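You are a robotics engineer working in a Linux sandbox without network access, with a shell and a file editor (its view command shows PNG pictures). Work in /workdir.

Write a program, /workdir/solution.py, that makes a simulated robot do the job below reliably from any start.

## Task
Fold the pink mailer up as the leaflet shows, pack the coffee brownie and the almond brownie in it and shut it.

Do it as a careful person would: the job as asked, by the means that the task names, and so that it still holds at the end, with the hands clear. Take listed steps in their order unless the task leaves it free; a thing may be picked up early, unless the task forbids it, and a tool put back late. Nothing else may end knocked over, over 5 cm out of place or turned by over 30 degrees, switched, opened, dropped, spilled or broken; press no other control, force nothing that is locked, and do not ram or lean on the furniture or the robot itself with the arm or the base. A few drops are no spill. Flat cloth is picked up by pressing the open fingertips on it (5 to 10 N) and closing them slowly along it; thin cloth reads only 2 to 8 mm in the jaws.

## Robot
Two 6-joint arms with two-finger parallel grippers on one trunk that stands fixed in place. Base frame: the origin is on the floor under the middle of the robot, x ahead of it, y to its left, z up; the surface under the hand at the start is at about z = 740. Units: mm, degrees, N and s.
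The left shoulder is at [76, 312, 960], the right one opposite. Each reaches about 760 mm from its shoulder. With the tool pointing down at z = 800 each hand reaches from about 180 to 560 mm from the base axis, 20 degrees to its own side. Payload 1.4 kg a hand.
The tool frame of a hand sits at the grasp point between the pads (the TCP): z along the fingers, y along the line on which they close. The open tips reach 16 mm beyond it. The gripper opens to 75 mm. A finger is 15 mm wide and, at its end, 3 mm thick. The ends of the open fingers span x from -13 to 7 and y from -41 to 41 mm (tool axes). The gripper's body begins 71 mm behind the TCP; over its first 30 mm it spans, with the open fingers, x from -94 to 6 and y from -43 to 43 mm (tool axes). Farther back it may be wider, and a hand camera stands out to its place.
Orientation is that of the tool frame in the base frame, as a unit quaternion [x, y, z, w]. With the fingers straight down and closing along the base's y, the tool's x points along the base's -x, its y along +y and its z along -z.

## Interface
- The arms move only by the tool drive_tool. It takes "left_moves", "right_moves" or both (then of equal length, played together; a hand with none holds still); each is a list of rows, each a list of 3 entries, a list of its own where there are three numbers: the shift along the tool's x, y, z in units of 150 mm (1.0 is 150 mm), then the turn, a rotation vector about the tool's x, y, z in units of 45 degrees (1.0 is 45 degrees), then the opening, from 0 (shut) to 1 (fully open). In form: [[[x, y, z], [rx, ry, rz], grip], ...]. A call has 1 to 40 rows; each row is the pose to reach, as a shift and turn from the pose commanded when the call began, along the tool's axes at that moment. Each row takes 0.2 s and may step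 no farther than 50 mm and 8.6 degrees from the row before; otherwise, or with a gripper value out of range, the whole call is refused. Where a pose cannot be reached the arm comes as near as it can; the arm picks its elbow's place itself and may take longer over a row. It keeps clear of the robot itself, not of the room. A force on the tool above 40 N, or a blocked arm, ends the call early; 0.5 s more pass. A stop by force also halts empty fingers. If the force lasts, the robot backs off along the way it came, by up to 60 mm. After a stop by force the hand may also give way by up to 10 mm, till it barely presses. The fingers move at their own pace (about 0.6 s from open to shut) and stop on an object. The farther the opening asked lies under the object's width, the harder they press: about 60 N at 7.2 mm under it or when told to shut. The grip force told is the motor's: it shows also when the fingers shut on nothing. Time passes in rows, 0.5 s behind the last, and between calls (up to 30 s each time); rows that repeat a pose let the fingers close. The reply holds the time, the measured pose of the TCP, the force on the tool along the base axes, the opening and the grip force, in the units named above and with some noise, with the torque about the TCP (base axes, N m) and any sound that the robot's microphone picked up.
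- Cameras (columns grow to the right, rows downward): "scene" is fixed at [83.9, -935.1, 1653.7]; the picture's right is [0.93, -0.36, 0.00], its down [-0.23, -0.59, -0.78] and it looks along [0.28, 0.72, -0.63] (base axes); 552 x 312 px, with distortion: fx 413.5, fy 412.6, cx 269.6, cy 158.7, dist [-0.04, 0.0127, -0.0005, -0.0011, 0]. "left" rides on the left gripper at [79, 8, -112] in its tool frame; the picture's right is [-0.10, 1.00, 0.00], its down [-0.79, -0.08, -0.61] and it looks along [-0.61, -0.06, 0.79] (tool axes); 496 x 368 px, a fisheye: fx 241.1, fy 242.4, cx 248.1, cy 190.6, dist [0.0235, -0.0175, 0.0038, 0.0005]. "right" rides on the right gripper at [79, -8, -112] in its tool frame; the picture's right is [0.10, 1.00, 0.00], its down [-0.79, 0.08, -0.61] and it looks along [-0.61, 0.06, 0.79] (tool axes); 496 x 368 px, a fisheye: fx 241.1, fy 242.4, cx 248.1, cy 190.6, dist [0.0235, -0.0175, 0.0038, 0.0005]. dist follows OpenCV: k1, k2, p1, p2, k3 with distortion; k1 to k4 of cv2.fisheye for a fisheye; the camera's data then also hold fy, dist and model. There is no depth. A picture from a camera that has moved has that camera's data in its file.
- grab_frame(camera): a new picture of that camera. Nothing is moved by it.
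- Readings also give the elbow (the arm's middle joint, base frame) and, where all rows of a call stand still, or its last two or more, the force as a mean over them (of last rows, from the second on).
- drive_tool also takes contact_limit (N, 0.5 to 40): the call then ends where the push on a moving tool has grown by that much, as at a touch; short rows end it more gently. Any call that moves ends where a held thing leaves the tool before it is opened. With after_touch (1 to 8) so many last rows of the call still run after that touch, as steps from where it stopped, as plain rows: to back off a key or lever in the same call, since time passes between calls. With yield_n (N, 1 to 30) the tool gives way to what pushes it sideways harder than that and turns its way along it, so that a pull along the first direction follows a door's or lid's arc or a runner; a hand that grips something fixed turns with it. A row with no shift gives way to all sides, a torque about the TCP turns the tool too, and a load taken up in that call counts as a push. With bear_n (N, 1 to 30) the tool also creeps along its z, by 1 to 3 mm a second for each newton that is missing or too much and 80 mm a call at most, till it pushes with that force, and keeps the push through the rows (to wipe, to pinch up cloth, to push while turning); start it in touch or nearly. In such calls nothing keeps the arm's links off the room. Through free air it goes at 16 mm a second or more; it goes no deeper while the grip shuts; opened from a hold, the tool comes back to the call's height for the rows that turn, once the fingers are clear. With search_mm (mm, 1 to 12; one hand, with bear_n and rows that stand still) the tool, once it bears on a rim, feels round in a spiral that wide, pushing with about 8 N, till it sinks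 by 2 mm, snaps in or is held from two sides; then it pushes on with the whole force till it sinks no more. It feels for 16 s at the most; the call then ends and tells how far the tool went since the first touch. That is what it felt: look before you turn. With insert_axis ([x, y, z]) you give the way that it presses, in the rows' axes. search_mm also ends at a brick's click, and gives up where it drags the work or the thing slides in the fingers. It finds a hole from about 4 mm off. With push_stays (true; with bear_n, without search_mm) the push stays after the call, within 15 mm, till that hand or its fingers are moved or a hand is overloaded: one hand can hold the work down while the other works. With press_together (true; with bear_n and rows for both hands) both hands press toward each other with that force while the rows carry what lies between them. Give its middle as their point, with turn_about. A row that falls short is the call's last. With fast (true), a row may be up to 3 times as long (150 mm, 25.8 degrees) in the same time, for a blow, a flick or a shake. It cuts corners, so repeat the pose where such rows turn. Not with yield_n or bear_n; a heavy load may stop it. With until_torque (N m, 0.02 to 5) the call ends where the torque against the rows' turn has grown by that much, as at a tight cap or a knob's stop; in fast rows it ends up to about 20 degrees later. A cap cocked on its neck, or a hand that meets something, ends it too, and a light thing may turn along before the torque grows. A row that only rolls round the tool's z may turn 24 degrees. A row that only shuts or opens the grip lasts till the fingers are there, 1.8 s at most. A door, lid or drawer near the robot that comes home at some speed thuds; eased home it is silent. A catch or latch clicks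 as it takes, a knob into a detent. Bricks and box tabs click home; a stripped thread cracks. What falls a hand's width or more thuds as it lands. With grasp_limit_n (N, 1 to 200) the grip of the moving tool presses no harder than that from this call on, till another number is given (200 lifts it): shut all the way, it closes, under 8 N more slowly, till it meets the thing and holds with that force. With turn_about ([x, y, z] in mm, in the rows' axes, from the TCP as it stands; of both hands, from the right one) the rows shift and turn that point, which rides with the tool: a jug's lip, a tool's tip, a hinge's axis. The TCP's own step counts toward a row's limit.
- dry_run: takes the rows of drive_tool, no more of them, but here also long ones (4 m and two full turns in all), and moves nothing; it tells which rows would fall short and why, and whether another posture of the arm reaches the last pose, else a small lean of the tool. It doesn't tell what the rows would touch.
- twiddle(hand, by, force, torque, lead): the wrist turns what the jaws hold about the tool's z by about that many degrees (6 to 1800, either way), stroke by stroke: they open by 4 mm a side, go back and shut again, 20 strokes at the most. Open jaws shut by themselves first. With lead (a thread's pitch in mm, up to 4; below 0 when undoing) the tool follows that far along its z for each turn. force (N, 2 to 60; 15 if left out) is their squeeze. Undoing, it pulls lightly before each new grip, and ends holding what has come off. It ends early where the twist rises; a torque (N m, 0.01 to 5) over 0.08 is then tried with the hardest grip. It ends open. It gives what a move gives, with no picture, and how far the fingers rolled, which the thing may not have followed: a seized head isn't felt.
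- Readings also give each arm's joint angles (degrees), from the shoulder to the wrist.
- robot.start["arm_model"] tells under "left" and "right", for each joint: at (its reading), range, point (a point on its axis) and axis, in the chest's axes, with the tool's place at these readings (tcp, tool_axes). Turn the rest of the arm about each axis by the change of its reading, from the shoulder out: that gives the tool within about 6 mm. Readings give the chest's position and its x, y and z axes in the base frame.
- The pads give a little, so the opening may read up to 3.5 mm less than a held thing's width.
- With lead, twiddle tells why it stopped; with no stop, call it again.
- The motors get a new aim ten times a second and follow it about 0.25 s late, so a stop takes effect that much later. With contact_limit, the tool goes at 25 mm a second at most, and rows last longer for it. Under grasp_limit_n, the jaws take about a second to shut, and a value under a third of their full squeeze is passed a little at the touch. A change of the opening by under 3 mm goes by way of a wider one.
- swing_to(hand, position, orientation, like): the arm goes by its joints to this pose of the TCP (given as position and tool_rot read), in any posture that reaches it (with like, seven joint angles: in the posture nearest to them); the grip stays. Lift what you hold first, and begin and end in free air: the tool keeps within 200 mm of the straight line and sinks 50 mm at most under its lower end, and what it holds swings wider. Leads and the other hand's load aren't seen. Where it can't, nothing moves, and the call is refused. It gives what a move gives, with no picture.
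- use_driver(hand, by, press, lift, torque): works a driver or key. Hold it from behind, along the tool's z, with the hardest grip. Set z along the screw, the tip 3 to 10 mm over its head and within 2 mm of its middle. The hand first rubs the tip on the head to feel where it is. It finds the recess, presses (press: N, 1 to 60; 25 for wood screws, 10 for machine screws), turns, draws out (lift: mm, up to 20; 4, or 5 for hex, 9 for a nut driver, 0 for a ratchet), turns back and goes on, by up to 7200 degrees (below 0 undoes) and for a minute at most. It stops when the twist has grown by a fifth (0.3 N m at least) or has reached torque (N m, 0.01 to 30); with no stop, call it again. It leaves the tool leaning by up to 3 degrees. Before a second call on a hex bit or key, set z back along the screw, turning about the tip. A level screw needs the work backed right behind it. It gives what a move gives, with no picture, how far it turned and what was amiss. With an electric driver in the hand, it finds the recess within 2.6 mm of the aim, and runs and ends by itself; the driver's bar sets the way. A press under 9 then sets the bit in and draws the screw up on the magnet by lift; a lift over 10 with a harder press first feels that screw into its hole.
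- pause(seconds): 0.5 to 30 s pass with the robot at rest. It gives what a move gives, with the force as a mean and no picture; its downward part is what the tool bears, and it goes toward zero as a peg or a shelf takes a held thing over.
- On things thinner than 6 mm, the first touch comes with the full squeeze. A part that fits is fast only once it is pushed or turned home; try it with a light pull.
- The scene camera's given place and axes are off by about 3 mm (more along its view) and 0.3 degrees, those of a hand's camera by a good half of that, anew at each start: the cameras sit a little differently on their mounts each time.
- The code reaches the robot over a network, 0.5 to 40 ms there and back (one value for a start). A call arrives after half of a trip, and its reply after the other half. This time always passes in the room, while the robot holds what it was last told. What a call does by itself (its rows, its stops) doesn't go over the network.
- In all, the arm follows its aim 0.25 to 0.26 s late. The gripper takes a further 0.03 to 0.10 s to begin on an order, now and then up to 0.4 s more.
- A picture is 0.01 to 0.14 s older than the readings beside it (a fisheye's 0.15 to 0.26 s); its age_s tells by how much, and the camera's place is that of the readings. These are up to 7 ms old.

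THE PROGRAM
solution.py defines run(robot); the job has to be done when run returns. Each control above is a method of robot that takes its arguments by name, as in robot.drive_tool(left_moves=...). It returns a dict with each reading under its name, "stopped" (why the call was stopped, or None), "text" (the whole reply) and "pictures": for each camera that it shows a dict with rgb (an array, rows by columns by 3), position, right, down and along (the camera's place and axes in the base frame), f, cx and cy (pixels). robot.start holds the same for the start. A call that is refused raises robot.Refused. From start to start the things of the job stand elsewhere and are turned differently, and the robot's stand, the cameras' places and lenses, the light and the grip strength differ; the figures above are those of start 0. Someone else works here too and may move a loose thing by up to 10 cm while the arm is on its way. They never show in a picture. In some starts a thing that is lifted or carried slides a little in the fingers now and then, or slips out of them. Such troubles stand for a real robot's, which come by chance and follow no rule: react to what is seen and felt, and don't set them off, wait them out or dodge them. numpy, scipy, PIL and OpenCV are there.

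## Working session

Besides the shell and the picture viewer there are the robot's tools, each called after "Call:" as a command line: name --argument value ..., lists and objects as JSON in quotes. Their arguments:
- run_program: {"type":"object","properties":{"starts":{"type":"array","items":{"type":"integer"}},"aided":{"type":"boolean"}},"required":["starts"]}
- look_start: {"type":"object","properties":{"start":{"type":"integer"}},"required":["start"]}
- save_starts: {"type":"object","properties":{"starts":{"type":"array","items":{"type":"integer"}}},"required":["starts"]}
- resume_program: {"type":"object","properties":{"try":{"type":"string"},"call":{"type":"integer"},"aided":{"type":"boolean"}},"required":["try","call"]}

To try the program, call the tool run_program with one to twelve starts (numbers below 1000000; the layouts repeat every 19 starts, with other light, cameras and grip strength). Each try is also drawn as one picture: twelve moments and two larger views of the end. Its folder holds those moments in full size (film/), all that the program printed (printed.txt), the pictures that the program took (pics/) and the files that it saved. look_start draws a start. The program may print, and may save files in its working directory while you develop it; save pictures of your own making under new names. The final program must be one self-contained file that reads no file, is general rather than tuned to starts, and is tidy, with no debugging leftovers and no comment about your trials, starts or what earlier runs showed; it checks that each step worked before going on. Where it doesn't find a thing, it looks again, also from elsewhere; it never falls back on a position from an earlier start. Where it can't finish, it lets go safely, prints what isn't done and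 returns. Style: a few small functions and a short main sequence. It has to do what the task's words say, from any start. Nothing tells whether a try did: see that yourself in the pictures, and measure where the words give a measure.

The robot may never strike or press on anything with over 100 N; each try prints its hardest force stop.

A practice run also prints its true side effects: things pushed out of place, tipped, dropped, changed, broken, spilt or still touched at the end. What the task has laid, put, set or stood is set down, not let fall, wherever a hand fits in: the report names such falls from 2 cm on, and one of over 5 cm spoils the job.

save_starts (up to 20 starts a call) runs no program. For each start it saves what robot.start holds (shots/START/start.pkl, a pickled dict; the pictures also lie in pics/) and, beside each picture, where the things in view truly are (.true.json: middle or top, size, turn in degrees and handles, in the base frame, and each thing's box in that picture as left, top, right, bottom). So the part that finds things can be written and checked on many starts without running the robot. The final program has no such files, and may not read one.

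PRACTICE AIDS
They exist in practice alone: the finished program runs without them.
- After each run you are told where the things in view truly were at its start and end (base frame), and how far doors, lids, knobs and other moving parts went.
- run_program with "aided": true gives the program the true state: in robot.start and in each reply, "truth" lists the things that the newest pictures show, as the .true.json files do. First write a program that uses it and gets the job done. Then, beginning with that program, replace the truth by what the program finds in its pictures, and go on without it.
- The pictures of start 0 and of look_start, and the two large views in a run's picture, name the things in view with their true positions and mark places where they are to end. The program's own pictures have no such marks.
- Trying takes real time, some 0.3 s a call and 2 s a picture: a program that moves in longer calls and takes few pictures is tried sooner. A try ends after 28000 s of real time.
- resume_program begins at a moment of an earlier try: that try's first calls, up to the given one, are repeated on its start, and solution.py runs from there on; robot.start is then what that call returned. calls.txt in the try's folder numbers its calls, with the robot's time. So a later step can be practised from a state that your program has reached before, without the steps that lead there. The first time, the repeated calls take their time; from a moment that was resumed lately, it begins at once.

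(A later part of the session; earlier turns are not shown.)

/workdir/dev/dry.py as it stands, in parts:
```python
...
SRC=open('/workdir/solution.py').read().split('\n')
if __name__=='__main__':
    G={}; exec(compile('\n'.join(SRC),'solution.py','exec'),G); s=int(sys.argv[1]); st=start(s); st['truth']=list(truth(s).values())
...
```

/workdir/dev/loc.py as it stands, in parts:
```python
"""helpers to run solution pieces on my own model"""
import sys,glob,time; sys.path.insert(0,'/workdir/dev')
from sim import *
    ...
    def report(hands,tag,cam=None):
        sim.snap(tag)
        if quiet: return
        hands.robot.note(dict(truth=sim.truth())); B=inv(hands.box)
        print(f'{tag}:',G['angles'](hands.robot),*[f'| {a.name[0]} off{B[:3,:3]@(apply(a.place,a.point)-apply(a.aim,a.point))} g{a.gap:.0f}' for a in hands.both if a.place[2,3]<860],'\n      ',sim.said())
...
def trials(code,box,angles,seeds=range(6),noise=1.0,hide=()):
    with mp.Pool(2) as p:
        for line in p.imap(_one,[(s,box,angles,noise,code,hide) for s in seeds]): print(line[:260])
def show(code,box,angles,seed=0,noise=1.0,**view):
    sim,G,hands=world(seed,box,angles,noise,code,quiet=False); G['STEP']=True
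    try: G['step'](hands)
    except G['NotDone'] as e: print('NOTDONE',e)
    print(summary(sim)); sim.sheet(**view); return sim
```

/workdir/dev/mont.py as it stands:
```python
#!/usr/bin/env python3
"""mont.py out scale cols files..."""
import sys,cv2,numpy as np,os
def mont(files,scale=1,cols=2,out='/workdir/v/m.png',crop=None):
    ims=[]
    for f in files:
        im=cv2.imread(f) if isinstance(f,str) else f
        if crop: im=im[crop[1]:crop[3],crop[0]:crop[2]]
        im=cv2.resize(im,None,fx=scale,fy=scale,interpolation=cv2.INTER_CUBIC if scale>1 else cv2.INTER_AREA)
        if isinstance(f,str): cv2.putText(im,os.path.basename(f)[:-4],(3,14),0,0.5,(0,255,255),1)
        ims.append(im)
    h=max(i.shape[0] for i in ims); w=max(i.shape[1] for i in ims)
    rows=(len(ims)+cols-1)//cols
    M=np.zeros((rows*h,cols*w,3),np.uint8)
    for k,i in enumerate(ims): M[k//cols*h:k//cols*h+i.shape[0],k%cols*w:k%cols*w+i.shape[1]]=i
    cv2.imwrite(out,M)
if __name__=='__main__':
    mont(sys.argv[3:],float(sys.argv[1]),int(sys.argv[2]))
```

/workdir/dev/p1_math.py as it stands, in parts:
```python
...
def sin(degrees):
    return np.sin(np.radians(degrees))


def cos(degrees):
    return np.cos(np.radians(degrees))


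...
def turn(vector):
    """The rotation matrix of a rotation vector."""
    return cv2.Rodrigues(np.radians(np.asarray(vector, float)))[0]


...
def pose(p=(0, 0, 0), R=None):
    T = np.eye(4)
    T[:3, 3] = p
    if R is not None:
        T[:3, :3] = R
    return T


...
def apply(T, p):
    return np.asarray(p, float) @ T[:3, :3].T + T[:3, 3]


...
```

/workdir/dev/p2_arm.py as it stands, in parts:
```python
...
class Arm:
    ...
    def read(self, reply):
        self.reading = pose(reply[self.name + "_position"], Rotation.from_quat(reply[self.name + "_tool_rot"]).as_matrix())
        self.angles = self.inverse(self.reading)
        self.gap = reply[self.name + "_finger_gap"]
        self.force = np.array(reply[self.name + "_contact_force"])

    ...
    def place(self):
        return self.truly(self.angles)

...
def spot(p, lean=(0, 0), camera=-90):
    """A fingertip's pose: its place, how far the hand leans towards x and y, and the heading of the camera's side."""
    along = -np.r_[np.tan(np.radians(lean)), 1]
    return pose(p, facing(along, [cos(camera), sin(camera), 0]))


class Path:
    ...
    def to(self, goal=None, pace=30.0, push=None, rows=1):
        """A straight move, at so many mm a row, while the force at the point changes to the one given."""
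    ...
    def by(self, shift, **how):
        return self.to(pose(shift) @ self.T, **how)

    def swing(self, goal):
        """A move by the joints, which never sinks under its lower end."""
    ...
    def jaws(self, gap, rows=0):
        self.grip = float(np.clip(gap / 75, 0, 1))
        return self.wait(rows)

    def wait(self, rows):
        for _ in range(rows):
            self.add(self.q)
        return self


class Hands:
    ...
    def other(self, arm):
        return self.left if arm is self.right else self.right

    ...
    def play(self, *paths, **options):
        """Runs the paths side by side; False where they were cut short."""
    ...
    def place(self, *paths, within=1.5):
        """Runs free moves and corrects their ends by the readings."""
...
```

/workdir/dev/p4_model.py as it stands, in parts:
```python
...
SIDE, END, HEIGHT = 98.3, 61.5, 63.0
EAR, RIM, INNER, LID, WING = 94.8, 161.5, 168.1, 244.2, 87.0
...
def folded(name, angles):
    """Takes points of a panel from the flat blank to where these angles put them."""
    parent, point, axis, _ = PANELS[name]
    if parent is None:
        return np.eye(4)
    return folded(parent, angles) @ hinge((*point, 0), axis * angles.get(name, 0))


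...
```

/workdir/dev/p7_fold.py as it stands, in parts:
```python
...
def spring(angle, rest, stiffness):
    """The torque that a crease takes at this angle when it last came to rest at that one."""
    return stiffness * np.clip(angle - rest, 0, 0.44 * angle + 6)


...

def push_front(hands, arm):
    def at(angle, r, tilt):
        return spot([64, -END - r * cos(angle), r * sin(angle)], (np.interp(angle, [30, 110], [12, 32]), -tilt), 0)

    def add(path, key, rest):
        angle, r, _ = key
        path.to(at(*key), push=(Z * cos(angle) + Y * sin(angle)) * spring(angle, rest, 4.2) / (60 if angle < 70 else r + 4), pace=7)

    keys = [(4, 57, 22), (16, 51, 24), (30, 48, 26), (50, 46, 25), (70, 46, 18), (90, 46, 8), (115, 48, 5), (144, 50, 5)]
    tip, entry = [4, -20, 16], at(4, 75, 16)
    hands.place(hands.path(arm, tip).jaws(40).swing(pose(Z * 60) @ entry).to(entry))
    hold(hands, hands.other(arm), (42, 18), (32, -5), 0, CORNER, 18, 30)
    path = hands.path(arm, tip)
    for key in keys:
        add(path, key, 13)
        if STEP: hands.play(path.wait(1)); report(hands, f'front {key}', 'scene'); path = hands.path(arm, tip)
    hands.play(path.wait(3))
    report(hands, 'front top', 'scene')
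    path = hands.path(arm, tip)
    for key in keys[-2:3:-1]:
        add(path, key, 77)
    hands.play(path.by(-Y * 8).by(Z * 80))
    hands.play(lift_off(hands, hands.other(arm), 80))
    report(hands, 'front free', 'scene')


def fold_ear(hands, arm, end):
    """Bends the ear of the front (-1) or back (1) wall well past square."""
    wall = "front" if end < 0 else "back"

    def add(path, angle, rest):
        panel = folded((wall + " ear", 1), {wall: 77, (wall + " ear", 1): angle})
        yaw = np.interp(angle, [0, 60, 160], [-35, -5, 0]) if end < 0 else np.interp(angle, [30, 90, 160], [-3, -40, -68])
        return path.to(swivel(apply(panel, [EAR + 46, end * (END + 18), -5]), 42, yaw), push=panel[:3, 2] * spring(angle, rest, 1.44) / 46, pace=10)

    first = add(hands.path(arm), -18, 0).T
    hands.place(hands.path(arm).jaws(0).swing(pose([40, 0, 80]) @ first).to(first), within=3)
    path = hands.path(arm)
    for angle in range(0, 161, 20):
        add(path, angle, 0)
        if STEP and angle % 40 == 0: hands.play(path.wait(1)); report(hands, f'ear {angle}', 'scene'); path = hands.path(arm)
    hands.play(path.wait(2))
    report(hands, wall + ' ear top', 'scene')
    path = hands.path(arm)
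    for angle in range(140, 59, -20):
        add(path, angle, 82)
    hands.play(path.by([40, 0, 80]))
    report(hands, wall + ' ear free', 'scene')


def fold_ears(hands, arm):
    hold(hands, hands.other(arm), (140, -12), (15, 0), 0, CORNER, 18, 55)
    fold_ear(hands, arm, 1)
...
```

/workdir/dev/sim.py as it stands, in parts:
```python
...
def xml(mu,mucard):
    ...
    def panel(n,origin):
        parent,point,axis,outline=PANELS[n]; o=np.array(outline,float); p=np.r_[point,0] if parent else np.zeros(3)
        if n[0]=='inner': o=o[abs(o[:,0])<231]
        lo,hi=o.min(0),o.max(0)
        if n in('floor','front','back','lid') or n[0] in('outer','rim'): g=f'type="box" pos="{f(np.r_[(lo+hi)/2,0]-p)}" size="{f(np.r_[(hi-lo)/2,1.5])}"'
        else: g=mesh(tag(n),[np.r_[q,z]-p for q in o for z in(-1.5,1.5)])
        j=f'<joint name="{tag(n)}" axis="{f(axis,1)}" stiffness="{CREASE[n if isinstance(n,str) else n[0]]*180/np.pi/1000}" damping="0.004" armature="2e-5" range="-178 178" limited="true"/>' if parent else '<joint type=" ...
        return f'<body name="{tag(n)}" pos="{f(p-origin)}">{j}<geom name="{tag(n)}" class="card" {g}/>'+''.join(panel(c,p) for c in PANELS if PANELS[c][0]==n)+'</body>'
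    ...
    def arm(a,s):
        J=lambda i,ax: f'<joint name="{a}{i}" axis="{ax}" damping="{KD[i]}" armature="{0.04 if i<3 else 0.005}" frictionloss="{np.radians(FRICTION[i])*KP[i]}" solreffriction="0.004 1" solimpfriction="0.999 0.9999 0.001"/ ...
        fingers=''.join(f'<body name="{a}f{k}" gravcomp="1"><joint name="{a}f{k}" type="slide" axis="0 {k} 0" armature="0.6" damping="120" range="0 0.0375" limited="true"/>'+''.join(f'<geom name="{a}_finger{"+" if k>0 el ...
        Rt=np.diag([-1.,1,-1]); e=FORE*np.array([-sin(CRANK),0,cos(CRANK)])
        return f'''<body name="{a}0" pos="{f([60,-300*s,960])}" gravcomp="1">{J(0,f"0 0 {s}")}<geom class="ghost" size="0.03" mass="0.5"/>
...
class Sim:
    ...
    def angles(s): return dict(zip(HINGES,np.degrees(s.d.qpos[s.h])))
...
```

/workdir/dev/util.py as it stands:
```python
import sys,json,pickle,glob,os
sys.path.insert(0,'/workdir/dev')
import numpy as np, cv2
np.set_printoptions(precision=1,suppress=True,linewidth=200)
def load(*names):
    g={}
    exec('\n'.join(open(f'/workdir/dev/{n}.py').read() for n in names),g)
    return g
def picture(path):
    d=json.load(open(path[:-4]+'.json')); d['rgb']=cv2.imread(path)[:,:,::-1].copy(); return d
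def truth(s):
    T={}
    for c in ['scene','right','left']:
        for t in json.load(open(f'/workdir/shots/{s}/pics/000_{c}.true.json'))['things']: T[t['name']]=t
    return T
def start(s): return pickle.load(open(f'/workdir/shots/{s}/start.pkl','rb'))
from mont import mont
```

View /workdir/v/m.png

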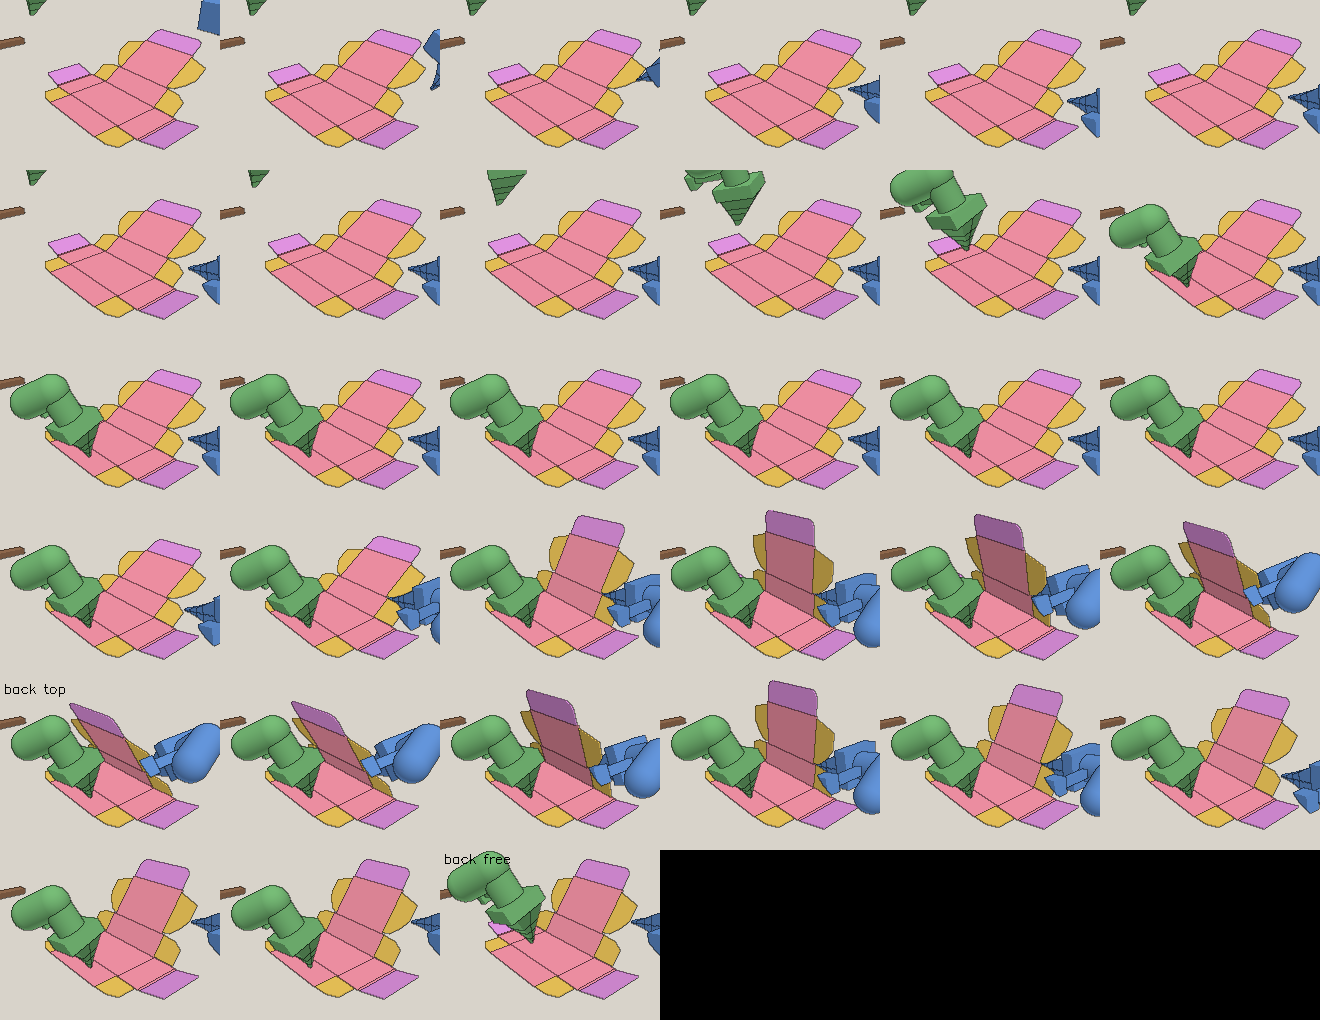

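```bash
cd /workdir && python3 - <<'E'
s=open('dev/sim.py').read()
s=s.replace("        if n[0]=='inner': o=o[abs(o[:,0])<231]\n","        if n[0]=='inner': o=o[abs(o[:,0])<231]\n        if 'ear' in n[0]: o[:,1]=np.sign(o[:,1])*np.maximum(abs(o[:,1]),65.3)\n")
open('dev/sim.py','w').write(s)
E
cp dev/p6_moves.py dev/old_p6.txt; cp dev/p7_fold.py dev/old_p7.txt
cat > dev/p6_moves.py <<'E'
# ---------------------------------------------------------------- moves

CORNER = np.array([4.0, 0.0, 16.0])


def leaning(p, lean, towards=0, roll=0):
    """A fingertip's pose: the hand leans towards a heading, and so does its camera unless the hand is rolled."""
    return pose(p, turn(Z * towards) @ turn(Y * lean) @ turn(Z * roll) @ np.diag([1.0, -1, -1]))


def hold(hands, arm, p, lean, towards, gap=45, force=18):
    """Presses the card down under both fingertips; the push stays."""
    down = leaning((*p, 1.5), lean, towards)
    hands.place(hands.path(arm, CORNER).jaws(gap).swing(pose(Z * 90) @ down).to(pose(Z * 5) @ down))
    return hands.play(hands.path(arm, CORNER).to(down, pace=1.2).to(push=-Z * force).wait(1))


def lift_off(hands, arm, up=90):
    return hands.path(arm, arm.point * [1, arm.side, 1]).to(push=[0, 0, 0]).by(Z * up)


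E
sed -n '/^class Span/,$p' dev/old_p6.txt >> dev/p6_moves.py
cat > /tmp/b2.py <<'E'
import sys; sys.path.insert(0,'/workdir/dev')
from loc import *
code='''
def push_back(hands, arm, top, holder):
    def at(angle):
        r, u, lean = (np.interp(angle, [4, 8, 20, 32, 45, 60, 100, 120, 140], row) for row in
                      ([80, 75, 68, 60, 54, 50, 52, 54, 54], [100, 90, 86, 82, 80, 78, 74, 72, 70], [60, 62, 70, 75, 76, 76, 72, %d, %d]))
        return leaning([u, END + r * cos(angle), r * sin(angle)], lean, -5, -90)

    def add(path, angle, rest, more=0):
        path.to(at(angle), push=(Z * cos(angle) - Y * sin(angle)) * (more + (spring(angle, rest, 4.4) + 30 * cos(angle) * (angle > rest)) / 55), pace=8)

    rest = hands.angles["back"]
    first = max(4, rest - 14)
    entry = pose(X * 70) @ at(first)
    hands.place(hands.path(arm, CORNER).jaws(0).swing(pose(Z * 70) @ entry).to(entry))
    hold(hands, hands.other(arm), *holder)
    path = hands.path(arm, CORNER).to(at(first), pace=12)
    for angle in np.linspace(first, top, 12):
        add(path, angle, rest + 5)
    add(path, top, rest + 5, %d * (top > 120))
    hands.play(path.wait(3))
    report(hands, 'back top', 'scene'); sim.note = f"top {sim.angles()['back']:.0f} "
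    path, rest = hands.path(arm, CORNER), 0.56 * top - 3
    for angle in np.linspace(top, rest - 16, 7):
        add(path, angle, rest)
    hands.play(path.to(push=[0, 0, 0]).by(X * 90, pace=15).by(Z * 70))
    hands.play(lift_off(hands, hands.other(arm), 60))
    report(hands, 'back free', 'scene')
def step(hands):
    push_back(hands, hands.right, 140, ((-25, -92), 30, -50, 40))
'''
if __name__=='__main__':
  for l in((60,52,0),(60,52,5)):
    print(l); trials(code%l,(420,0,-90),{'back':40,'inner':16},range(6))
E
time python3 /tmp/b2.py | cut -c1-300
```

```text
(60, 52, 0)
0: top 130 B=64 Rinner=16 Linner=16 | moved -0,-0,0   t30 trunk8 | l_finger>front:13 r_finger>Rwing:2 r_finger>Rback_ear:6 r_finger>back:7
1: top 131 B=64 Rinner=15 Linner=14 | moved -0,0,0   t28 trunk14 | l_finger>front:12 r_finger>Rwing:1 r_finger>Rback_ear:3 r_finger>back:7
2: top 129 B=63 Rinner=13 Linner=18 | moved -0,0,0   t29 limit-7 trunk13 | l_finger>front:15 r_finger>Rback_ear:4 r_finger>back:7 r_finger>Rwing:1
3: top 128 B=63 Rinner=15 Linner=14 | moved -0,-0,0   t29 trunk11 | l_finger>front:13 r_finger>Rwing:4 r_finger>Rback_ear:4 r_finger>back:8
4: top 118 B=61 Rinner=16 Linner=16 | moved -1,-1,0   t28 trunk10 | l_finger>front:18 r_finger>Rwing:4 r_finger>Rback_ear:6 r_finger>back:8
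5: top 127 B=62 Rinner=15 Linner=15 | moved -0,-0,0   t28 trunk8 | l_finger>front:12 r_finger>Rback_ear:6 r_finger>back:7
(60, 52, 5)
0: top 139 B=69 lid=-9 Rinner=16 Linner=16 | moved -0,-0,0   t31 trunk8 | l_finger>front:13 r_finger>Rwing:2 r_finger>Rback_ear:6 r_finger>back:11
1: top 139 B=69 lid=-10 Rinner=15 Linner=14 | moved -0,0,0   t28 trunk14 | l_finger>front:12 r_finger>Rwing:2 r_finger>Rback_ear:3 r_finger>back:11 l_finger>lid:1
2: top 138 B=69 lid=-8 Rinner=13 Linner=18 | moved -0,-0,0   t29 limit-7 trunk13 | l_finger>front:15 r_finger>Rwing:1 r_finger>Rback_ear:4 r_finger>back:10 l_finger>lid:1
3: top 138 B=69 lid=-8 Rinner=15 Linner=14 | moved -0,-1,0   t29 trunk11 | l_finger>front:13 r_finger>Rwing:4 r_finger>Rback_ear:4 r_finger>back:11
4: top 137 B=68 lid=-8 Rinner=16 Linner=16 | moved -1,-2,-0   t28 trunk10 | l_finger>front:18 r_finger>Rwing:4 r_finger>Rback_ear:6 r_finger>back:9
5: top 137 B=68 lid=-8 Rinner=15 Linner=15 | moved -0,-0,0   t29 trunk8 | l_finger>front:12 r_finger>Rback_ear:6 r_finger>back:11 l_finger>lid:1
real	0m28.613s
user	0m53.774s
sys	0m0.242s
```

```bash
cd /workdir && cat > /tmp/b3.py <<'E'
import sys; sys.path.insert(0,'/workdir/dev'); sys.path.insert(0,'/tmp')
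from loc import *
from b2 import code
for h in ['(-25, -100), 30, -20, 30','(0, -100), 35, -15, 30','(20, -100), 40, -10, 30','(-25, -95), 22, -45, 36']:
    print(h); trials((code%(60,52,5)).replace('(-25, -92), 30, -50, 40',h),(415,0,-90),{'back':40,'inner':16},range(2))
E
time python3 /tmp/b3.py | cut -c1-300; python3 - <<'E'
import sys; sys.path.insert(0,'/workdir/dev')
from util import *
mont([f'/workdir/shots/{s}/pics/000_scene.png' for s in range(19)],0.62,4)
E
```

```text
(-25, -100), 30, -20, 30
0: top 139 B=69 lid=-7 Rinner=16 Linner=16 | moved -1,-0,0   t29  | l_finger>front:17 r_finger>Rback_ear:4 r_finger>back:11 l_body>tuck:1
1: top 139 B=69 lid=-7 Rinner=15 Linner=14 | moved -0,0,0   t29  | l_finger>front:13 r_finger>Rwing:2 r_finger>Rback_ear:3 r_finger>back:11
(0, -100), 35, -15, 30
0: top 139 B=69 lid=-6 Rinner=16 Linner=16 | moved -0,-1,-0   t29  | l_finger>front:18 r_finger>Rwing:3 r_finger>Rback_ear:6 r_finger>back:11
1: top 139 B=69 lid=-6 Rinner=15 Linner=14 | moved -0,-1,-0   t29  | l_finger>front:17 r_finger>Rwing:2 r_finger>Rback_ear:3 r_finger>back:11
(20, -100), 40, -10, 30
0: top 139 B=69 lid=-5 Rinner=16 Linner=16 | moved -1,-1,0   t30  | l_finger>front:15 r_finger>Rwing:2 r_finger>Rback_ear:5 r_finger>back:11 l_body>tuck:1
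1: top 139 B=69 lid=-6 Rinner=15 Linner=14 | moved 0,-0,0   t29  | l_finger>front:16 r_finger>Rwing:2 r_finger>Rback_ear:3 r_finger>back:11
(-25, -95), 22, -45, 36
0: top 138 B=68 lid=-11 Rinner=16 Linner=16 | moved -1,-0,0   t29 trunk31 | l_finger>front:31 r_finger>Rback_ear:5 r_finger>back:11
1: top 139 B=68 lid=-12 Rinner=15 Linner=14 | moved -0,-0,0   t29  | l_finger>front:14 r_finger>Rwing:2 r_finger>Rback_ear:3 r_finger>back:11 l_body>lid:1
real	0m20.611s
user	0m36.026s
sys	0m0.327s
```

View /workdir/v/m.png

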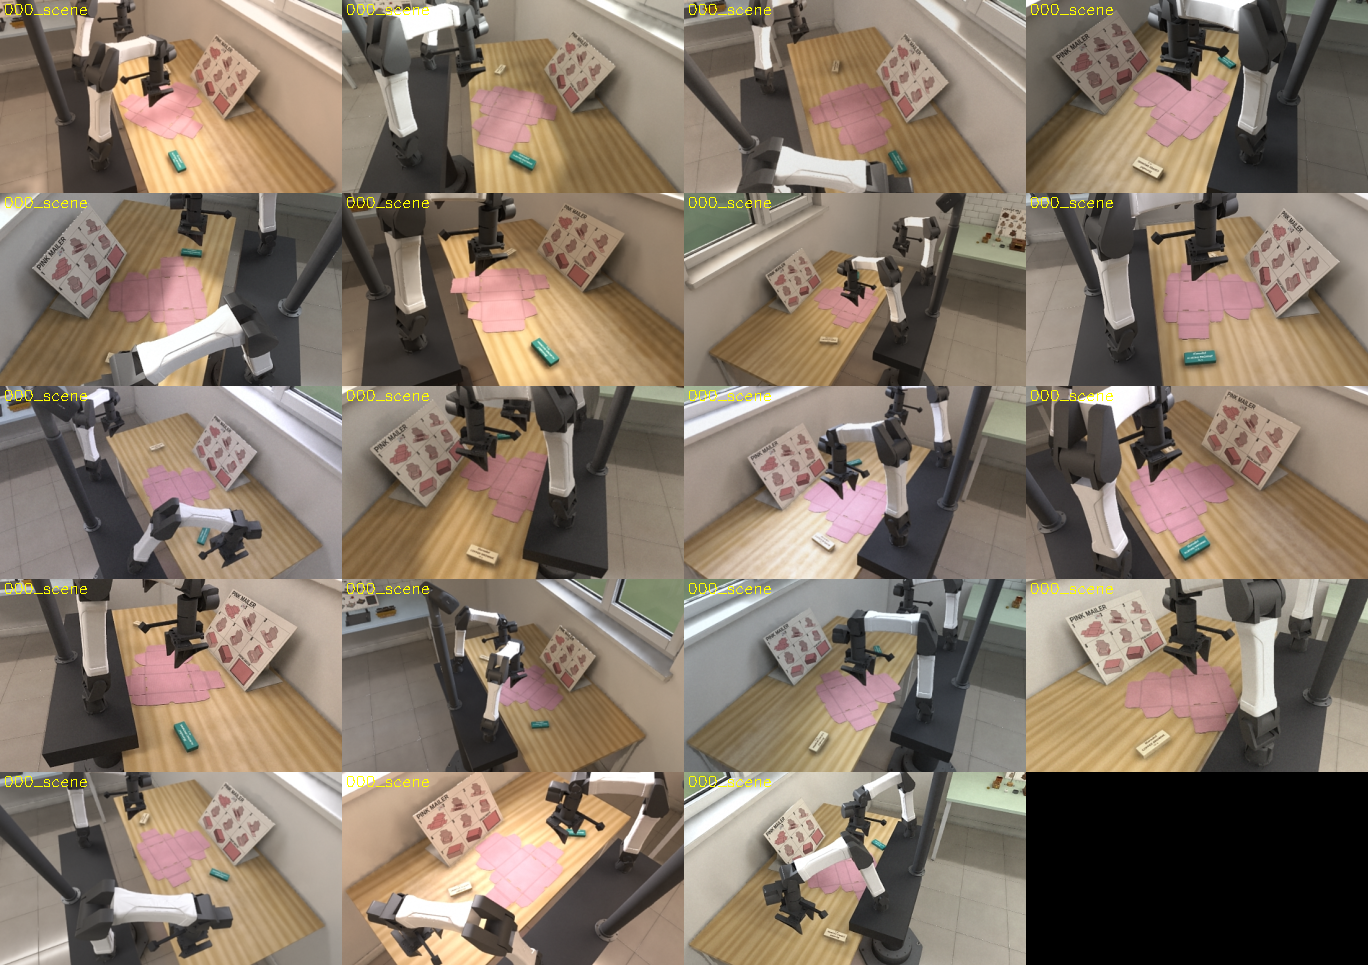

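```bash
cd /workdir && cat > /tmp/f1.py <<'E'
import sys; sys.path.insert(0,'/workdir/dev')
from loc import *
code='''
def push_front(hands, arm):
    def at(angle):
        r, tilt, lean = (np.interp(angle, [0, 16, 30, 50, 70, 90, 115, 140], row) for row in
                         ([58, 52, 48, 46, 46, 46, 48, 50], [20, 22, 24, 24, 18, 10, 8, 8], [12, 12, 12, 17, 22, 27, 32, 32]))
        return spot([U, -END - r * cos(angle), r * sin(angle)], (lean, -tilt), 0), r

    def add(path, angle, rest, more=0):
        T, r = at(angle)
        path.to(T, push=(Z * cos(angle) + Y * sin(angle)) * (more + spring(angle, rest, 4.4) / (60 if angle < 70 else r + 4)), pace=8)

    rest = hands.angles["front"]
    tip, entry = [4, -20, 16], pose(-Y * 16) @ at(4)[0]
    hands.place(hands.path(arm, tip).jaws(40).swing(pose([0, 30, 100]) @ entry).to(pose(Z * 50) @ entry).to(entry))
    hold(hands, hands.other(arm), *HOLDER)
    path = hands.path(arm, tip)
    for angle in np.linspace(4, 140, 12):
        add(path, angle, rest)
        if STEP: hands.play(path.wait(1)); report(hands, f'front {angle:.0f}', 'scene'); path = hands.path(arm, tip)
    add(path, 140, rest, 5)
    hands.play(path.wait(3))
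    report(hands, 'front top', 'scene'); sim.note = f"top {sim.angles()['front']:.0f} "
    path = hands.path(arm, tip)
    for angle in np.linspace(140, 70, 6):
        add(path, angle, 76)
    hands.play(path.by(-Y * 4).by(Z * 80))
    hands.play(lift_off(hands, hands.other(arm), 80))
    report(hands, 'front free', 'scene')
def step(hands):
    push_front(hands, hands.right)
'''
A={'back':80,'inner':16,'front':15}
if __name__=='__main__':
    show(code+'U=60;HOLDER=((10,15),38,0,30)',(440,0,-90),A,span=480,size=(260,200),cols=5)
    trials(code+'U=60;HOLDER=((10,15),38,0,30)',(440,0,-90),A)
E
time python3 /tmp/f1.py | cut -c1-260
```

```text
front 4: B=79 F=14 Liw=16 Lid=-1 Riw=16 box[440.0, -0.0, 741.0] -90.0 tilt 0 | l off[-0.2 -0.1 -0. ] g30 | r off[  7.1 -20.6   5.7] g40 
       r_finger+0>table:25.0@68,-180,-1 l_finger+0>floor:9.4@-10,31,1 l_finger-0>floor:9.9@-10,-2,1
front 16: B=79 F=14 Liw=16 Lid=-1 Riw=16 box[441.0, 0.0, 741.0] -89.7 tilt 0 | l off[-0.7  0.4 -0. ] g30 | r off[  5.9 -12.8  -1. ] g40 
       l_finger+0>floor:4.8@-10,31,1 l_finger-0>floor:13.7@-10,-2,1 r_finger-0>front:4.9@65,-123,14
front 29: B=79 F=15 Liw=16 Lid=-1 Riw=16 box[441.0, 0.0, 741.0] -89.6 tilt 0 | l off[-0.7  0.5 -0. ] g30 | r off[  6.1 -19.9  -9.5] g40 
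       l_finger+0>floor:1.2@-10,31,2 l_finger-0>floor:16.7@-10,-2,1 r_finger-0>front:7.4@65,-123,15
front 41: B=79 F=18 Liw=16 Lid=-1 Riw=16 box[443.0, 1.0, 741.0] -88.8 tilt 0 | l off[-1.4  1.6 -0. ] g30 | r off[  7.5 -23.1 -12.9] g40 
       l_finger+0>floor:0.4@-10,29,1 l_finger-0>floor:18.1@-11,-4,1 r_finger-0>front:7.7@66,-122,19
front 53: B=79 F=22 Liw=16 Lid=-1 Riw=16 box[445.0, 1.0, 741.0] -87.8 tilt 0 | l off[-2.2  2.8 -0. ] g30 | r off[  8.8 -26.1 -14.3] g40 
       l_finger-0>floor:18.9@-11,-5,1 r_finger-0>front:9.3@65,-120,23
front 66: B=79 F=14 Liw=16 Lid=-1 Riw=16 box[447.0, 2.0, 741.0] -86.8 tilt 0 | l off[-2.8  4.   0. ] g30 | r off[-3.8 19.6 13.9] g40 
       l_finger-0>floor:19.8@-11,-5,1
front 78: B=79 F=14 Liw=16 Lid=-1 Riw=16 box[447.0, 2.0, 741.0] -86.8 tilt 0 | l off[-2.7  4.   0. ] g30 | r off[-1.1 28.2  9.8] g40 
       l_finger-0>floor:19.7@-11,-5,1
front 91: B=79 F=14 Liw=16 Lid=-1 Riw=16 box[447.0, 2.0, 741.0] -86.8 tilt 0 | l off[-2.6  3.9  0. ] g30 | r off[ 0.7 31.7  9.4] g40 
       l_finger-0>floor:19.6@-11,-6,1
front 103: B=79 F=14 Liw=16 Lid=-1 Riw=16 box[447.0, 2.0, 741.0] -86.8 tilt 0 | l off[-2.5  3.8  0. ] g30 | r off[ 3.6 30.3  6.3] g40 
       l_finger-0>floor:19.5@-11,-6,1
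front 115: B=79 F=14 Liw=16 Lid=-1 Riw=16 box[447.0, 2.0, 741.0] -86.8 tilt 0 | l off[-2.4  3.7  0. ] g30 | r off[ 6.7 28.1  2.2] g40 
       l_finger-0>floor:19.5@-11,-6,1
front 128: B=79 F=14 Liw=16 Lid=-1 Riw=16 box[447.0, 2.0, 741.0] -86.8 tilt 0 | l off[-2.3  3.6  0. ] g30 | r off[10.4 20.5 -4.5] g40 
       l_finger-0>floor:19.4@-11,-6,1
front 140: B=79 F=14 Liw=16 Lid=-1 Riw=16 box[447.0, 2.0, 741.0] -86.8 tilt 0 | l off[-2.2  3.5  0. ] g30 | r off[12.  15.1 -9.9] g40 
       l_finger-0>floor:19.3@-11,-6,1
front top: B=79 F=14 Liw=16 Lid=-1 Riw=16 box[447.0, 2.0, 741.0] -86.8 tilt 0 | l off[-2.1  3.4  0. ] g30 | r off[ 17.2  23.7 -12.1] g40 
       l_finger-0>floor:19.2@-11,-6,1
front free: B=79 F=14 Liw=16 Lid=-1 Riw=16 box[447.0, 2.0, 741.0] -86.7 tilt 0 | l off[2.7 2.8 6. ] g30 
       
F=14 B=79 Rinner=16 Linner=16 | moved -2,7,3   t37 trunk32 | r_finger>table:30 l_finger>floor:33 r_finger>front:18
0: top 14 F=14 B=79 Rinner=16 Linner=16 | moved -2,7,3   t30 trunk32 | r_finger>table:30 l_finger>floor:24 r_finger>front:11
1: top 127 F=65 B=78 Rinner=14 Linner=17 | moved -2,10,5   t30 trunk25 | r_finger>table:33 l_finger>floor:25 r_finger>front:20 l_finger>front:13
2: top -0 F=10 B=76 Rinner=18 Linner=16 | moved -6,24,10   t29 trunk25 | r_finger>table:31 l_finger>floor:26 r_finger>front:16
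3: top 13 F=13 B=78 Rinner=14 Linner=15 | moved -1,4,2   t30 trunk33 | r_finger>table:30 l_finger>floor:19 r_finger>front:13
4: top 14 F=14 B=79 Rinner=16 Linner=16 | moved -2,10,5   t29  | r_finger>table:28 l_finger>floor:43 r_finger>front:21
5: top 13 F=13 B=78 Rinner=15 Linner=15 | moved -2,6,3   t30  | r_finger>table:28 l_finger>floor:25 r_finger>front:12
real	0m12.543s
user	0m19.734s
sys	0m0.194s
```

View /workdir/v/m.png

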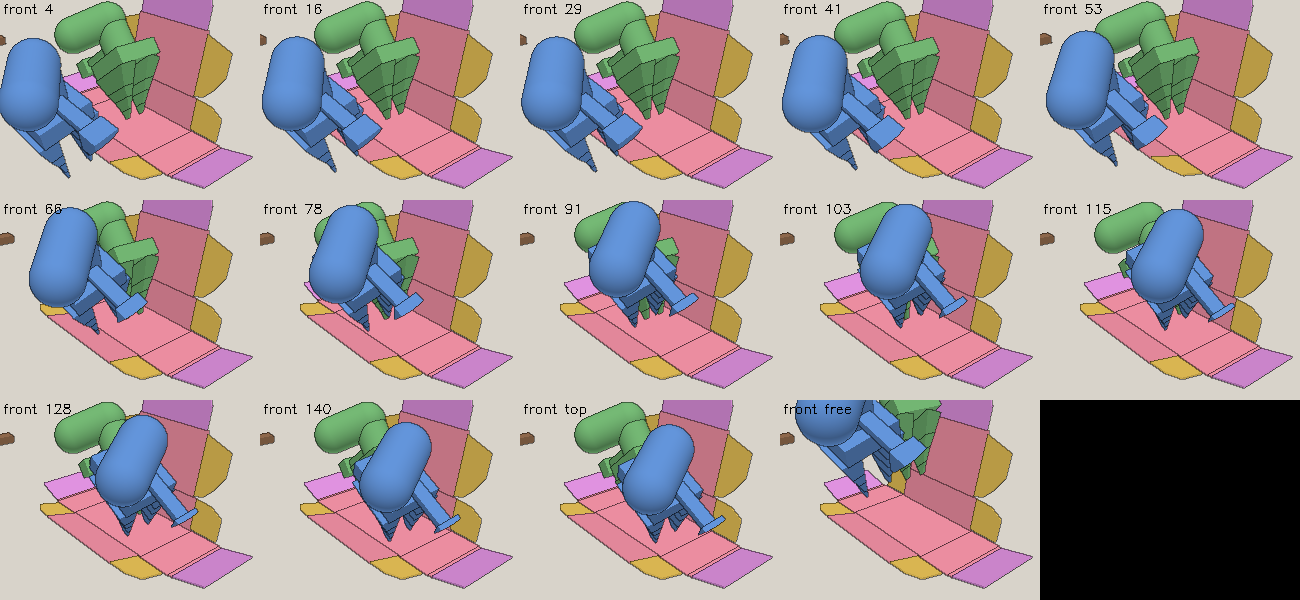

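```bash
cd /workdir && sed -i 's/\[4, -20, 16\]/[4, 20, 16]/' /tmp/f1.py && time python3 /tmp/f1.py | cut -c1-260
```

```text
front 4: B=79 F=15 Liw=16 Lid=-1 Riw=16 box[440.0, -0.0, 741.0] -90.0 tilt 0 | l off[-0.2 -0.1 -0. ] g30 | r off[-2.3 -1.6  1.5] g40 
       l_finger+0>floor:9.3@-10,31,1 l_finger-0>floor:10.0@-10,-2,1
front 16: B=79 F=22 Liw=16 Lid=-1 Riw=16 box[440.0, -0.0, 741.0] -90.0 tilt 0 | l off[-0.2 -0.1 -0. ] g30 | r off[-1.9 -5.8 -1.6] g40 
       l_finger+0>floor:8.6@-10,31,1 l_finger-0>floor:10.6@-10,-2,1 r_finger+0>front:0.9@60,-121,22
front 29: B=79 F=30 Liw=16 Lid=-1 Riw=16 box[440.0, -0.0, 741.0] -90.0 tilt 0 | l off[-0.2 -0.  -0. ] g30 | r off[-1.8 -9.1 -2. ] g40 
       l_finger+0>floor:7.5@-10,31,1 l_finger-0>floor:11.5@-10,-2,1 r_finger+0>front:2.1@60,-117,30
front 41: B=79 F=41 Liw=16 Lid=-1 Riw=16 box[440.0, -0.0, 741.0] -90.0 tilt 0 | l off[-0.2 -0.  -0. ] g30 | r off[-2.2 -9.3 -0.4] g40 
       l_finger+0>floor:6.1@-10,31,1 l_finger-0>floor:12.6@-10,-2,1 r_finger+0>front:3.1@60,-110,40
front 53: B=79 F=56 Liw=16 Lid=-1 Riw=16 box[440.0, -0.0, 741.0] -89.9 tilt 0 | l off[-0.2  0.1 -0. ] g30 | r off[-2.  -3.4  1.4] g40 
       l_finger+0>floor:9.1@-10,31,1 l_finger-0>floor:10.4@-10,-2,1 r_finger+0>front:2.5@62,-98,51
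front 66: B=79 F=70 Liw=16 Lid=-1 Riw=16 box[440.0, -0.0, 741.0] -89.9 tilt 0 | l off[-0.1  0.2 -0. ] g30 | r off[-2.3  0.8  3.2] g40 
       l_finger+0>floor:8.4@-10,31,1 l_finger-0>floor:10.9@-10,-2,1 r_finger+0>front:2.5@63,-85,59
front 78: B=79 F=80 Liw=16 Lid=-1 Riw=16 box[440.0, -0.0, 741.0] -89.9 tilt 0 | l off[-0.1  0.2 -0. ] g30 | r off[-2.3 -0.2  2.8] g40 
       l_finger+0>floor:6.7@-10,31,1 l_finger-0>floor:12.1@-10,-2,1 r_finger+0>front:3.6@57,-72,48
front 91: B=79 F=92 Liw=16 Lid=-1 Riw=16 box[440.0, -0.0, 741.0] -89.9 tilt 0 | l off[-0.1  0.2 -0. ] g30 | r off[-2.3  0.6  2.8] g40 
       l_finger+0>floor:5.5@-10,31,1 l_finger-0>floor:13.2@-10,-2,1 r_finger+0>front:4.1@57,-61,49
front 103: B=79 F=102 Liw=16 Lid=-1 Riw=16 box[440.0, -0.0, 741.0] -89.9 tilt 0 | l off[-0.1  0.2 -0. ] g30 | r off[-2.3 -1.   2.1] g40 
       l_finger+0>floor:4.4@-10,31,1 l_finger-0>floor:14.3@-10,-2,1 r_finger+0>front:4.7@57,-53,48
front 115: B=79 F=113 Liw=16 Lid=-1 Riw=16 box[440.0, -0.0, 741.0] -89.9 tilt 0 | l off[-0.1  0.3 -0. ] g30 | r off[-2.3 -1.8  1.9] g40 
       l_finger+0>floor:3.5@-10,31,1 l_finger-0>floor:15.3@-10,-2,1 r_finger+0>front:5.1@57,-44,45
front 128: B=79 F=125 Liw=16 Lid=-1 Riw=16 box[441.0, -0.0, 741.0] -89.9 tilt 0 | l off[-0.   0.3 -0. ] g30 | r off[-2.3 -2.4  1.8] g40 
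       l_finger+0>floor:2.8@-10,31,1 l_finger-0>floor:16.2@-10,-2,1 r_finger+0>front:5.6@57,-35,41
front 140: B=79 F=127 Liw=16 Lid=-1 Riw=16 box[441.0, -0.0, 741.0] -89.8 tilt 0 | l off[-0.   0.4 -0. ] g30 | r off[-2.5 -9.8  7.3] g40 
       l_finger+0>floor:0.3@-10,31,2 l_finger-0>floor:16.2@-10,-2,1 l_finger-3>front:4.8@-48,-23,50 r_finger+0>front:9.5@57,-34,39
front top: B=79 F=127 Liw=16 Lid=-1 Riw=16 box[441.0, -0.0, 741.0] -89.8 tilt 0 | l off[-0.   0.7 -0. ] g30 | r off[-2.7 -9.7  6.3] g40 
       l_finger-0>floor:17.5@-10,-1,1 l_finger-3>front:8.9@-48,-22,49 r_finger+0>front:13.3@57,-34,38
front free: B=79 F=65 Liw=16 Lid=-1 Riw=16 box[441.0, -0.0, 741.0] -89.7 tilt 0 | l off[2.9 2.7 6.3] g30 
       
F=65 B=79 Rinner=16 Linner=16 | moved 0,1,0   t37 told15 | l_finger>floor:20 r_finger>front:14 l_finger>front:10
0: top 127 F=65 B=79 Rinner=16 Linner=16 | moved 0,1,0   t30 told15 | l_finger>floor:20 r_finger>front:14 l_finger>front:10
1: top 127 F=65 B=78 Rinner=14 Linner=17 | moved 0,1,0   t28 told14 | l_finger>floor:22 r_finger>front:15 l_finger>front:12
2: top 127 F=65 B=76 Rinner=18 Linner=16 | moved -0,1,0   t29 told15 | l_finger>floor:24 r_finger>front:15 l_finger>front:11
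3: top 126 F=64 B=78 Rinner=14 Linner=15 | moved 0,0,0   t30 told15 | l_finger>floor:21 r_finger>front:15 l_finger>front:10
4: top 126 F=65 B=79 Rinner=16 Linner=16 | moved 0,1,0   t29 told15 | l_finger>floor:20 r_finger>front:14 l_finger>front:10
5: top 132 F=67 B=78 Rinner=15 Linner=15 | moved 0,0,0   t30 told17 | l_finger>floor:22 r_finger>front:14 l_finger>front:10
real	0m12.727s
user	0m20.020s
sys	0m0.139s
```

```bash
cd /workdir && cat > /tmp/f2.py <<'E'
import sys; sys.path.insert(0,'/workdir/dev'); sys.path.insert(0,'/tmp')
from f1 import *
for h in ['U=68;HOLDER=((12,28),40,0,24)']:
    trials(code+h,(440,0,-90),{**A,'back':76},range(4))
E
python3 /tmp/f2.py; cat > /tmp/e1.py <<'E'
import sys; sys.path.insert(0,'/workdir/dev')
from loc import *
code='''
def fold_ear(hands, arm, end):
    wall = "front" if end < 0 else "back"
    def add(path, angle, rest):
        panel = folded((wall + " ear", 1), {wall: hands.angles[wall], (wall + " ear", 1): angle})
        yaw = np.interp(angle, [0, 60, 160], [-35, -5, 0]) if end < 0 else np.interp(angle, [30, 90, 160], [-3, -40, -68])
        return path.to(leaning(apply(panel, [EAR + 46, end * (END + 18), -5]), 42, yaw, -90), push=panel[:3, 2] * spring(angle, rest, 1.44) / 46, pace=10)
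    first = add(hands.path(arm), -18, 0).T
    hands.place(hands.path(arm).jaws(0).swing(pose([40, 0, 80]) @ first).to(first), within=3)
    path = hands.path(arm)
    for angle in range(0, 161, 20):
        add(path, angle, 0)
        if STEP and angle % 40 == 0: hands.play(path.wait(1)); report(hands, f'ear {angle}', 'scene'); path = hands.path(arm)
    hands.play(path.wait(2)); sim.note = getattr(sim, 'note', '') + f"top {sim.angles()[wall + ' ear', 1]:.0f}/{sim.angles()[wall]:.0f} "
    path = hands.path(arm)
    for angle in range(140, 59, -20):
        add(path, angle, 82)
    hands.play(path.by([40, 0, 80]))
    report(hands, wall + ' ear free', 'scene')
def step(hands):
    arm = hands.right
    hold(hands, hands.left, (140, -12), 15, 0, 55)
    fold_ear(hands, arm, 1)
    fold_ear(hands, arm, -1)
    hands.play(lift_off(hands, hands.other(arm), 90))
'''
A={'back':79,'inner':16,'front':76}
if __name__=='__main__':
    show(code,(440,0,-90),A,span=360,size=(260,200),cols=6,eye=(300,-300,500),at=(60,0,45))
    trials(code,(440,0,-90),A,range(4))
E
time python3 /tmp/e1.py | cut -c1-260 | sed 's/l_finger.0>Louter[^ ]*//g'
```

```text
0: top 140 F=72 B=74 Rinner=16 Linner=16 | moved 0,1,0   t28  | l_finger>floor:17 r_finger>front:9
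1: top 140 F=72 B=74 Rinner=14 Linner=17 | moved 0,1,0   t30  | l_finger>floor:19 r_finger>front:9
2: top 140 F=72 B=71 Rinner=18 Linner=16 | moved 0,0,0   t29  | l_finger>floor:23 r_finger>front:10
3: top 139 F=72 B=74 Rinner=14 Linner=15 | moved 0,1,0  STOP t28  | l_finger>floor:49 r_finger>front:9
ear 0: B=51 F=76 Liw=16 Lid=-3 Rbe=21 Riw=16 Row=-1 box[440.0, 0.0, 742.0] -90.0 tilt 0 | l off[ 0.3  0.3 -0. ] g55 | r off[ 0.  -2.9  0.8] g-1 
       r_finger+1>Rback_ear:0.5@150,63,33  
ear 40: B=44 F=76 Liw=16 Lid=-3 Rbe=37 Riw=16 Row=-1 box[440.0, 0.0, 742.0] -90.0 tilt 0 | l off[ 0.3  0.3 -0. ] g55 | r off[  3.2 -11.8  -3.4] g-1 
       r_finger+0>Rback_ear:1.4@142,41,27  
ear 80: B=49 F=76 Liw=16 Lid=-3 Rbe=19 Riw=16 box[440.0, 0.0, 741.0] -90.0 tilt 0 | l off[ 0.4  0.3 -0. ] g55 | r off[-3.8 -7.1 -1. ] g-1 
        
ear 120: B=49 F=76 Liw=16 Lid=-3 Rbe=19 Riw=16 box[440.0, 0.0, 741.0] -90.0 tilt 0 | l off[ 0.4  0.3 -0. ] g55 | r off[-5.1  0.3  2.6] g-1 
        
ear 160: B=49 F=76 Liw=16 Lid=-3 Rbe=19 Riw=16 box[440.0, 0.0, 741.0] -90.0 tilt 0 | l off[ 0.4  0.3 -0. ] g55 | r off[-1.1 10.6 10.1] g-1 
        
back ear free: B=49 F=76 Liw=16 Lid=-3 Rbe=19 Riw=16 box[440.0, 0.0, 741.0] -90.0 tilt 0 | l off[ 0.4  0.3 -0. ] g55 
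        
ear 0: B=49 F=77 Liw=16 Lid=-3 Rbe=19 Rfe=8 Riw=16 box[440.0, 0.0, 741.0] -90.0 tilt 0 | l off[ 0.5  0.3 -0. ] g55 | r off[-0.3 -1.3  0.5] g-1 
       r_finger+0>Rfront_ear:0.3@153,-60,25  
ear 40: B=49 F=77 Liw=16 Lid=-3 Rbe=19 Rfe=45 Riw=16 box[440.0, 0.0, 741.0] -89.9 tilt 0 | l off[ 0.5  0.3 -0. ] g55 | r off[-0.5  2.3  1.7] g-1 
       r_finger+0>Rfront_ear:0.7@137,-27,31  
ear 80: B=49 F=76 Liw=16 Lid=-3 Rbe=19 Rfe=80 Riw=16 box[440.0, 0.0, 742.0] -89.9 tilt 0 | l off[ 0.5  0.3 -0. ] g55 | r off[-1.4 -0.5  1.6] g-1 
       r_finger+0>Rfront_ear:1.1@106,-15,31  
ear 120: B=49 F=76 Liw=16 Lid=-3 Rbe=19 Rfe=121 Riw=16 box[440.0, 0.0, 741.0] -89.9 tilt 0 | l off[ 0.5  0.3 -0. ] g55 | r off[-0.2 -2.5  0.8] g-1 
       r_finger+0>Rfront_ear:2.0@75,-31,30  
ear 160: B=49 F=71 Liw=16 Lid=-3 Rbe=19 Rfe=162 Riw=16 box[440.0, 0.0, 741.0] -90.0 tilt 0 | l off[ 0.5  0.3 -0. ] g55 | r off[ 1.7 -4.2  0.1] g-1 
       r_finger+0>Rfront_ear:1.8@54,-54,24 r_finger-0>Rfront_ear:0.7@55,-54,23  
front ear free: B=49 F=76 Liw=16 Lid=-3 Rbe=19 Rfe=85 Riw=16 box[440.0, 0.0, 741.0] -90.0 tilt 0 | l off[ 0.5  0.3 -0. ] g55 
        
F=76 B=49 RFE=85 RBE=19 Rinner=16 Linner=16 | moved -0,-0,-0   t42  | l_finger>Louter:25 r_finger>Rback_ear:7 r_finger>Rfront_ear:3
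0: top 17/49 top 162/71 F=76 B=49 RFE=85 RBE=17 Rinner=16 Linner=16 | moved -0,-0,-0   t36  | l_finger>Louter:25 r_finger>Rback_ear:7 r_finger>Rfront_ear:3
1: top 20/54 top 163/72 F=77 B=54 RFE=86 RBE=20 Rinner=14 Linner=17 | moved -1,-1,0   t36  | l_finger>Louter:26 r_finger>Rback_ear:9 r_finger>Rfront_ear:4
2: top 151/51 top 163/70 F=76 B=57 RFE=86 RBE=79 Rinner=18 Linner=16 | moved -1,0,0   t37  | l_finger>Louter:25 r_finger>Rback_ear:3 r_finger>Rfront_ear:3
3: top 148/43 top 158/69 F=74 B=48 RFE=83 RBE=78 Rinner=14 Linner=15 | moved -0,0,0   t36  | l_finger>Louter:14 r_finger>Rback_ear:3 r_finger>Rfront_ear:3
real	0m12.529s
user	0m19.470s
sys	0m0.121s
```

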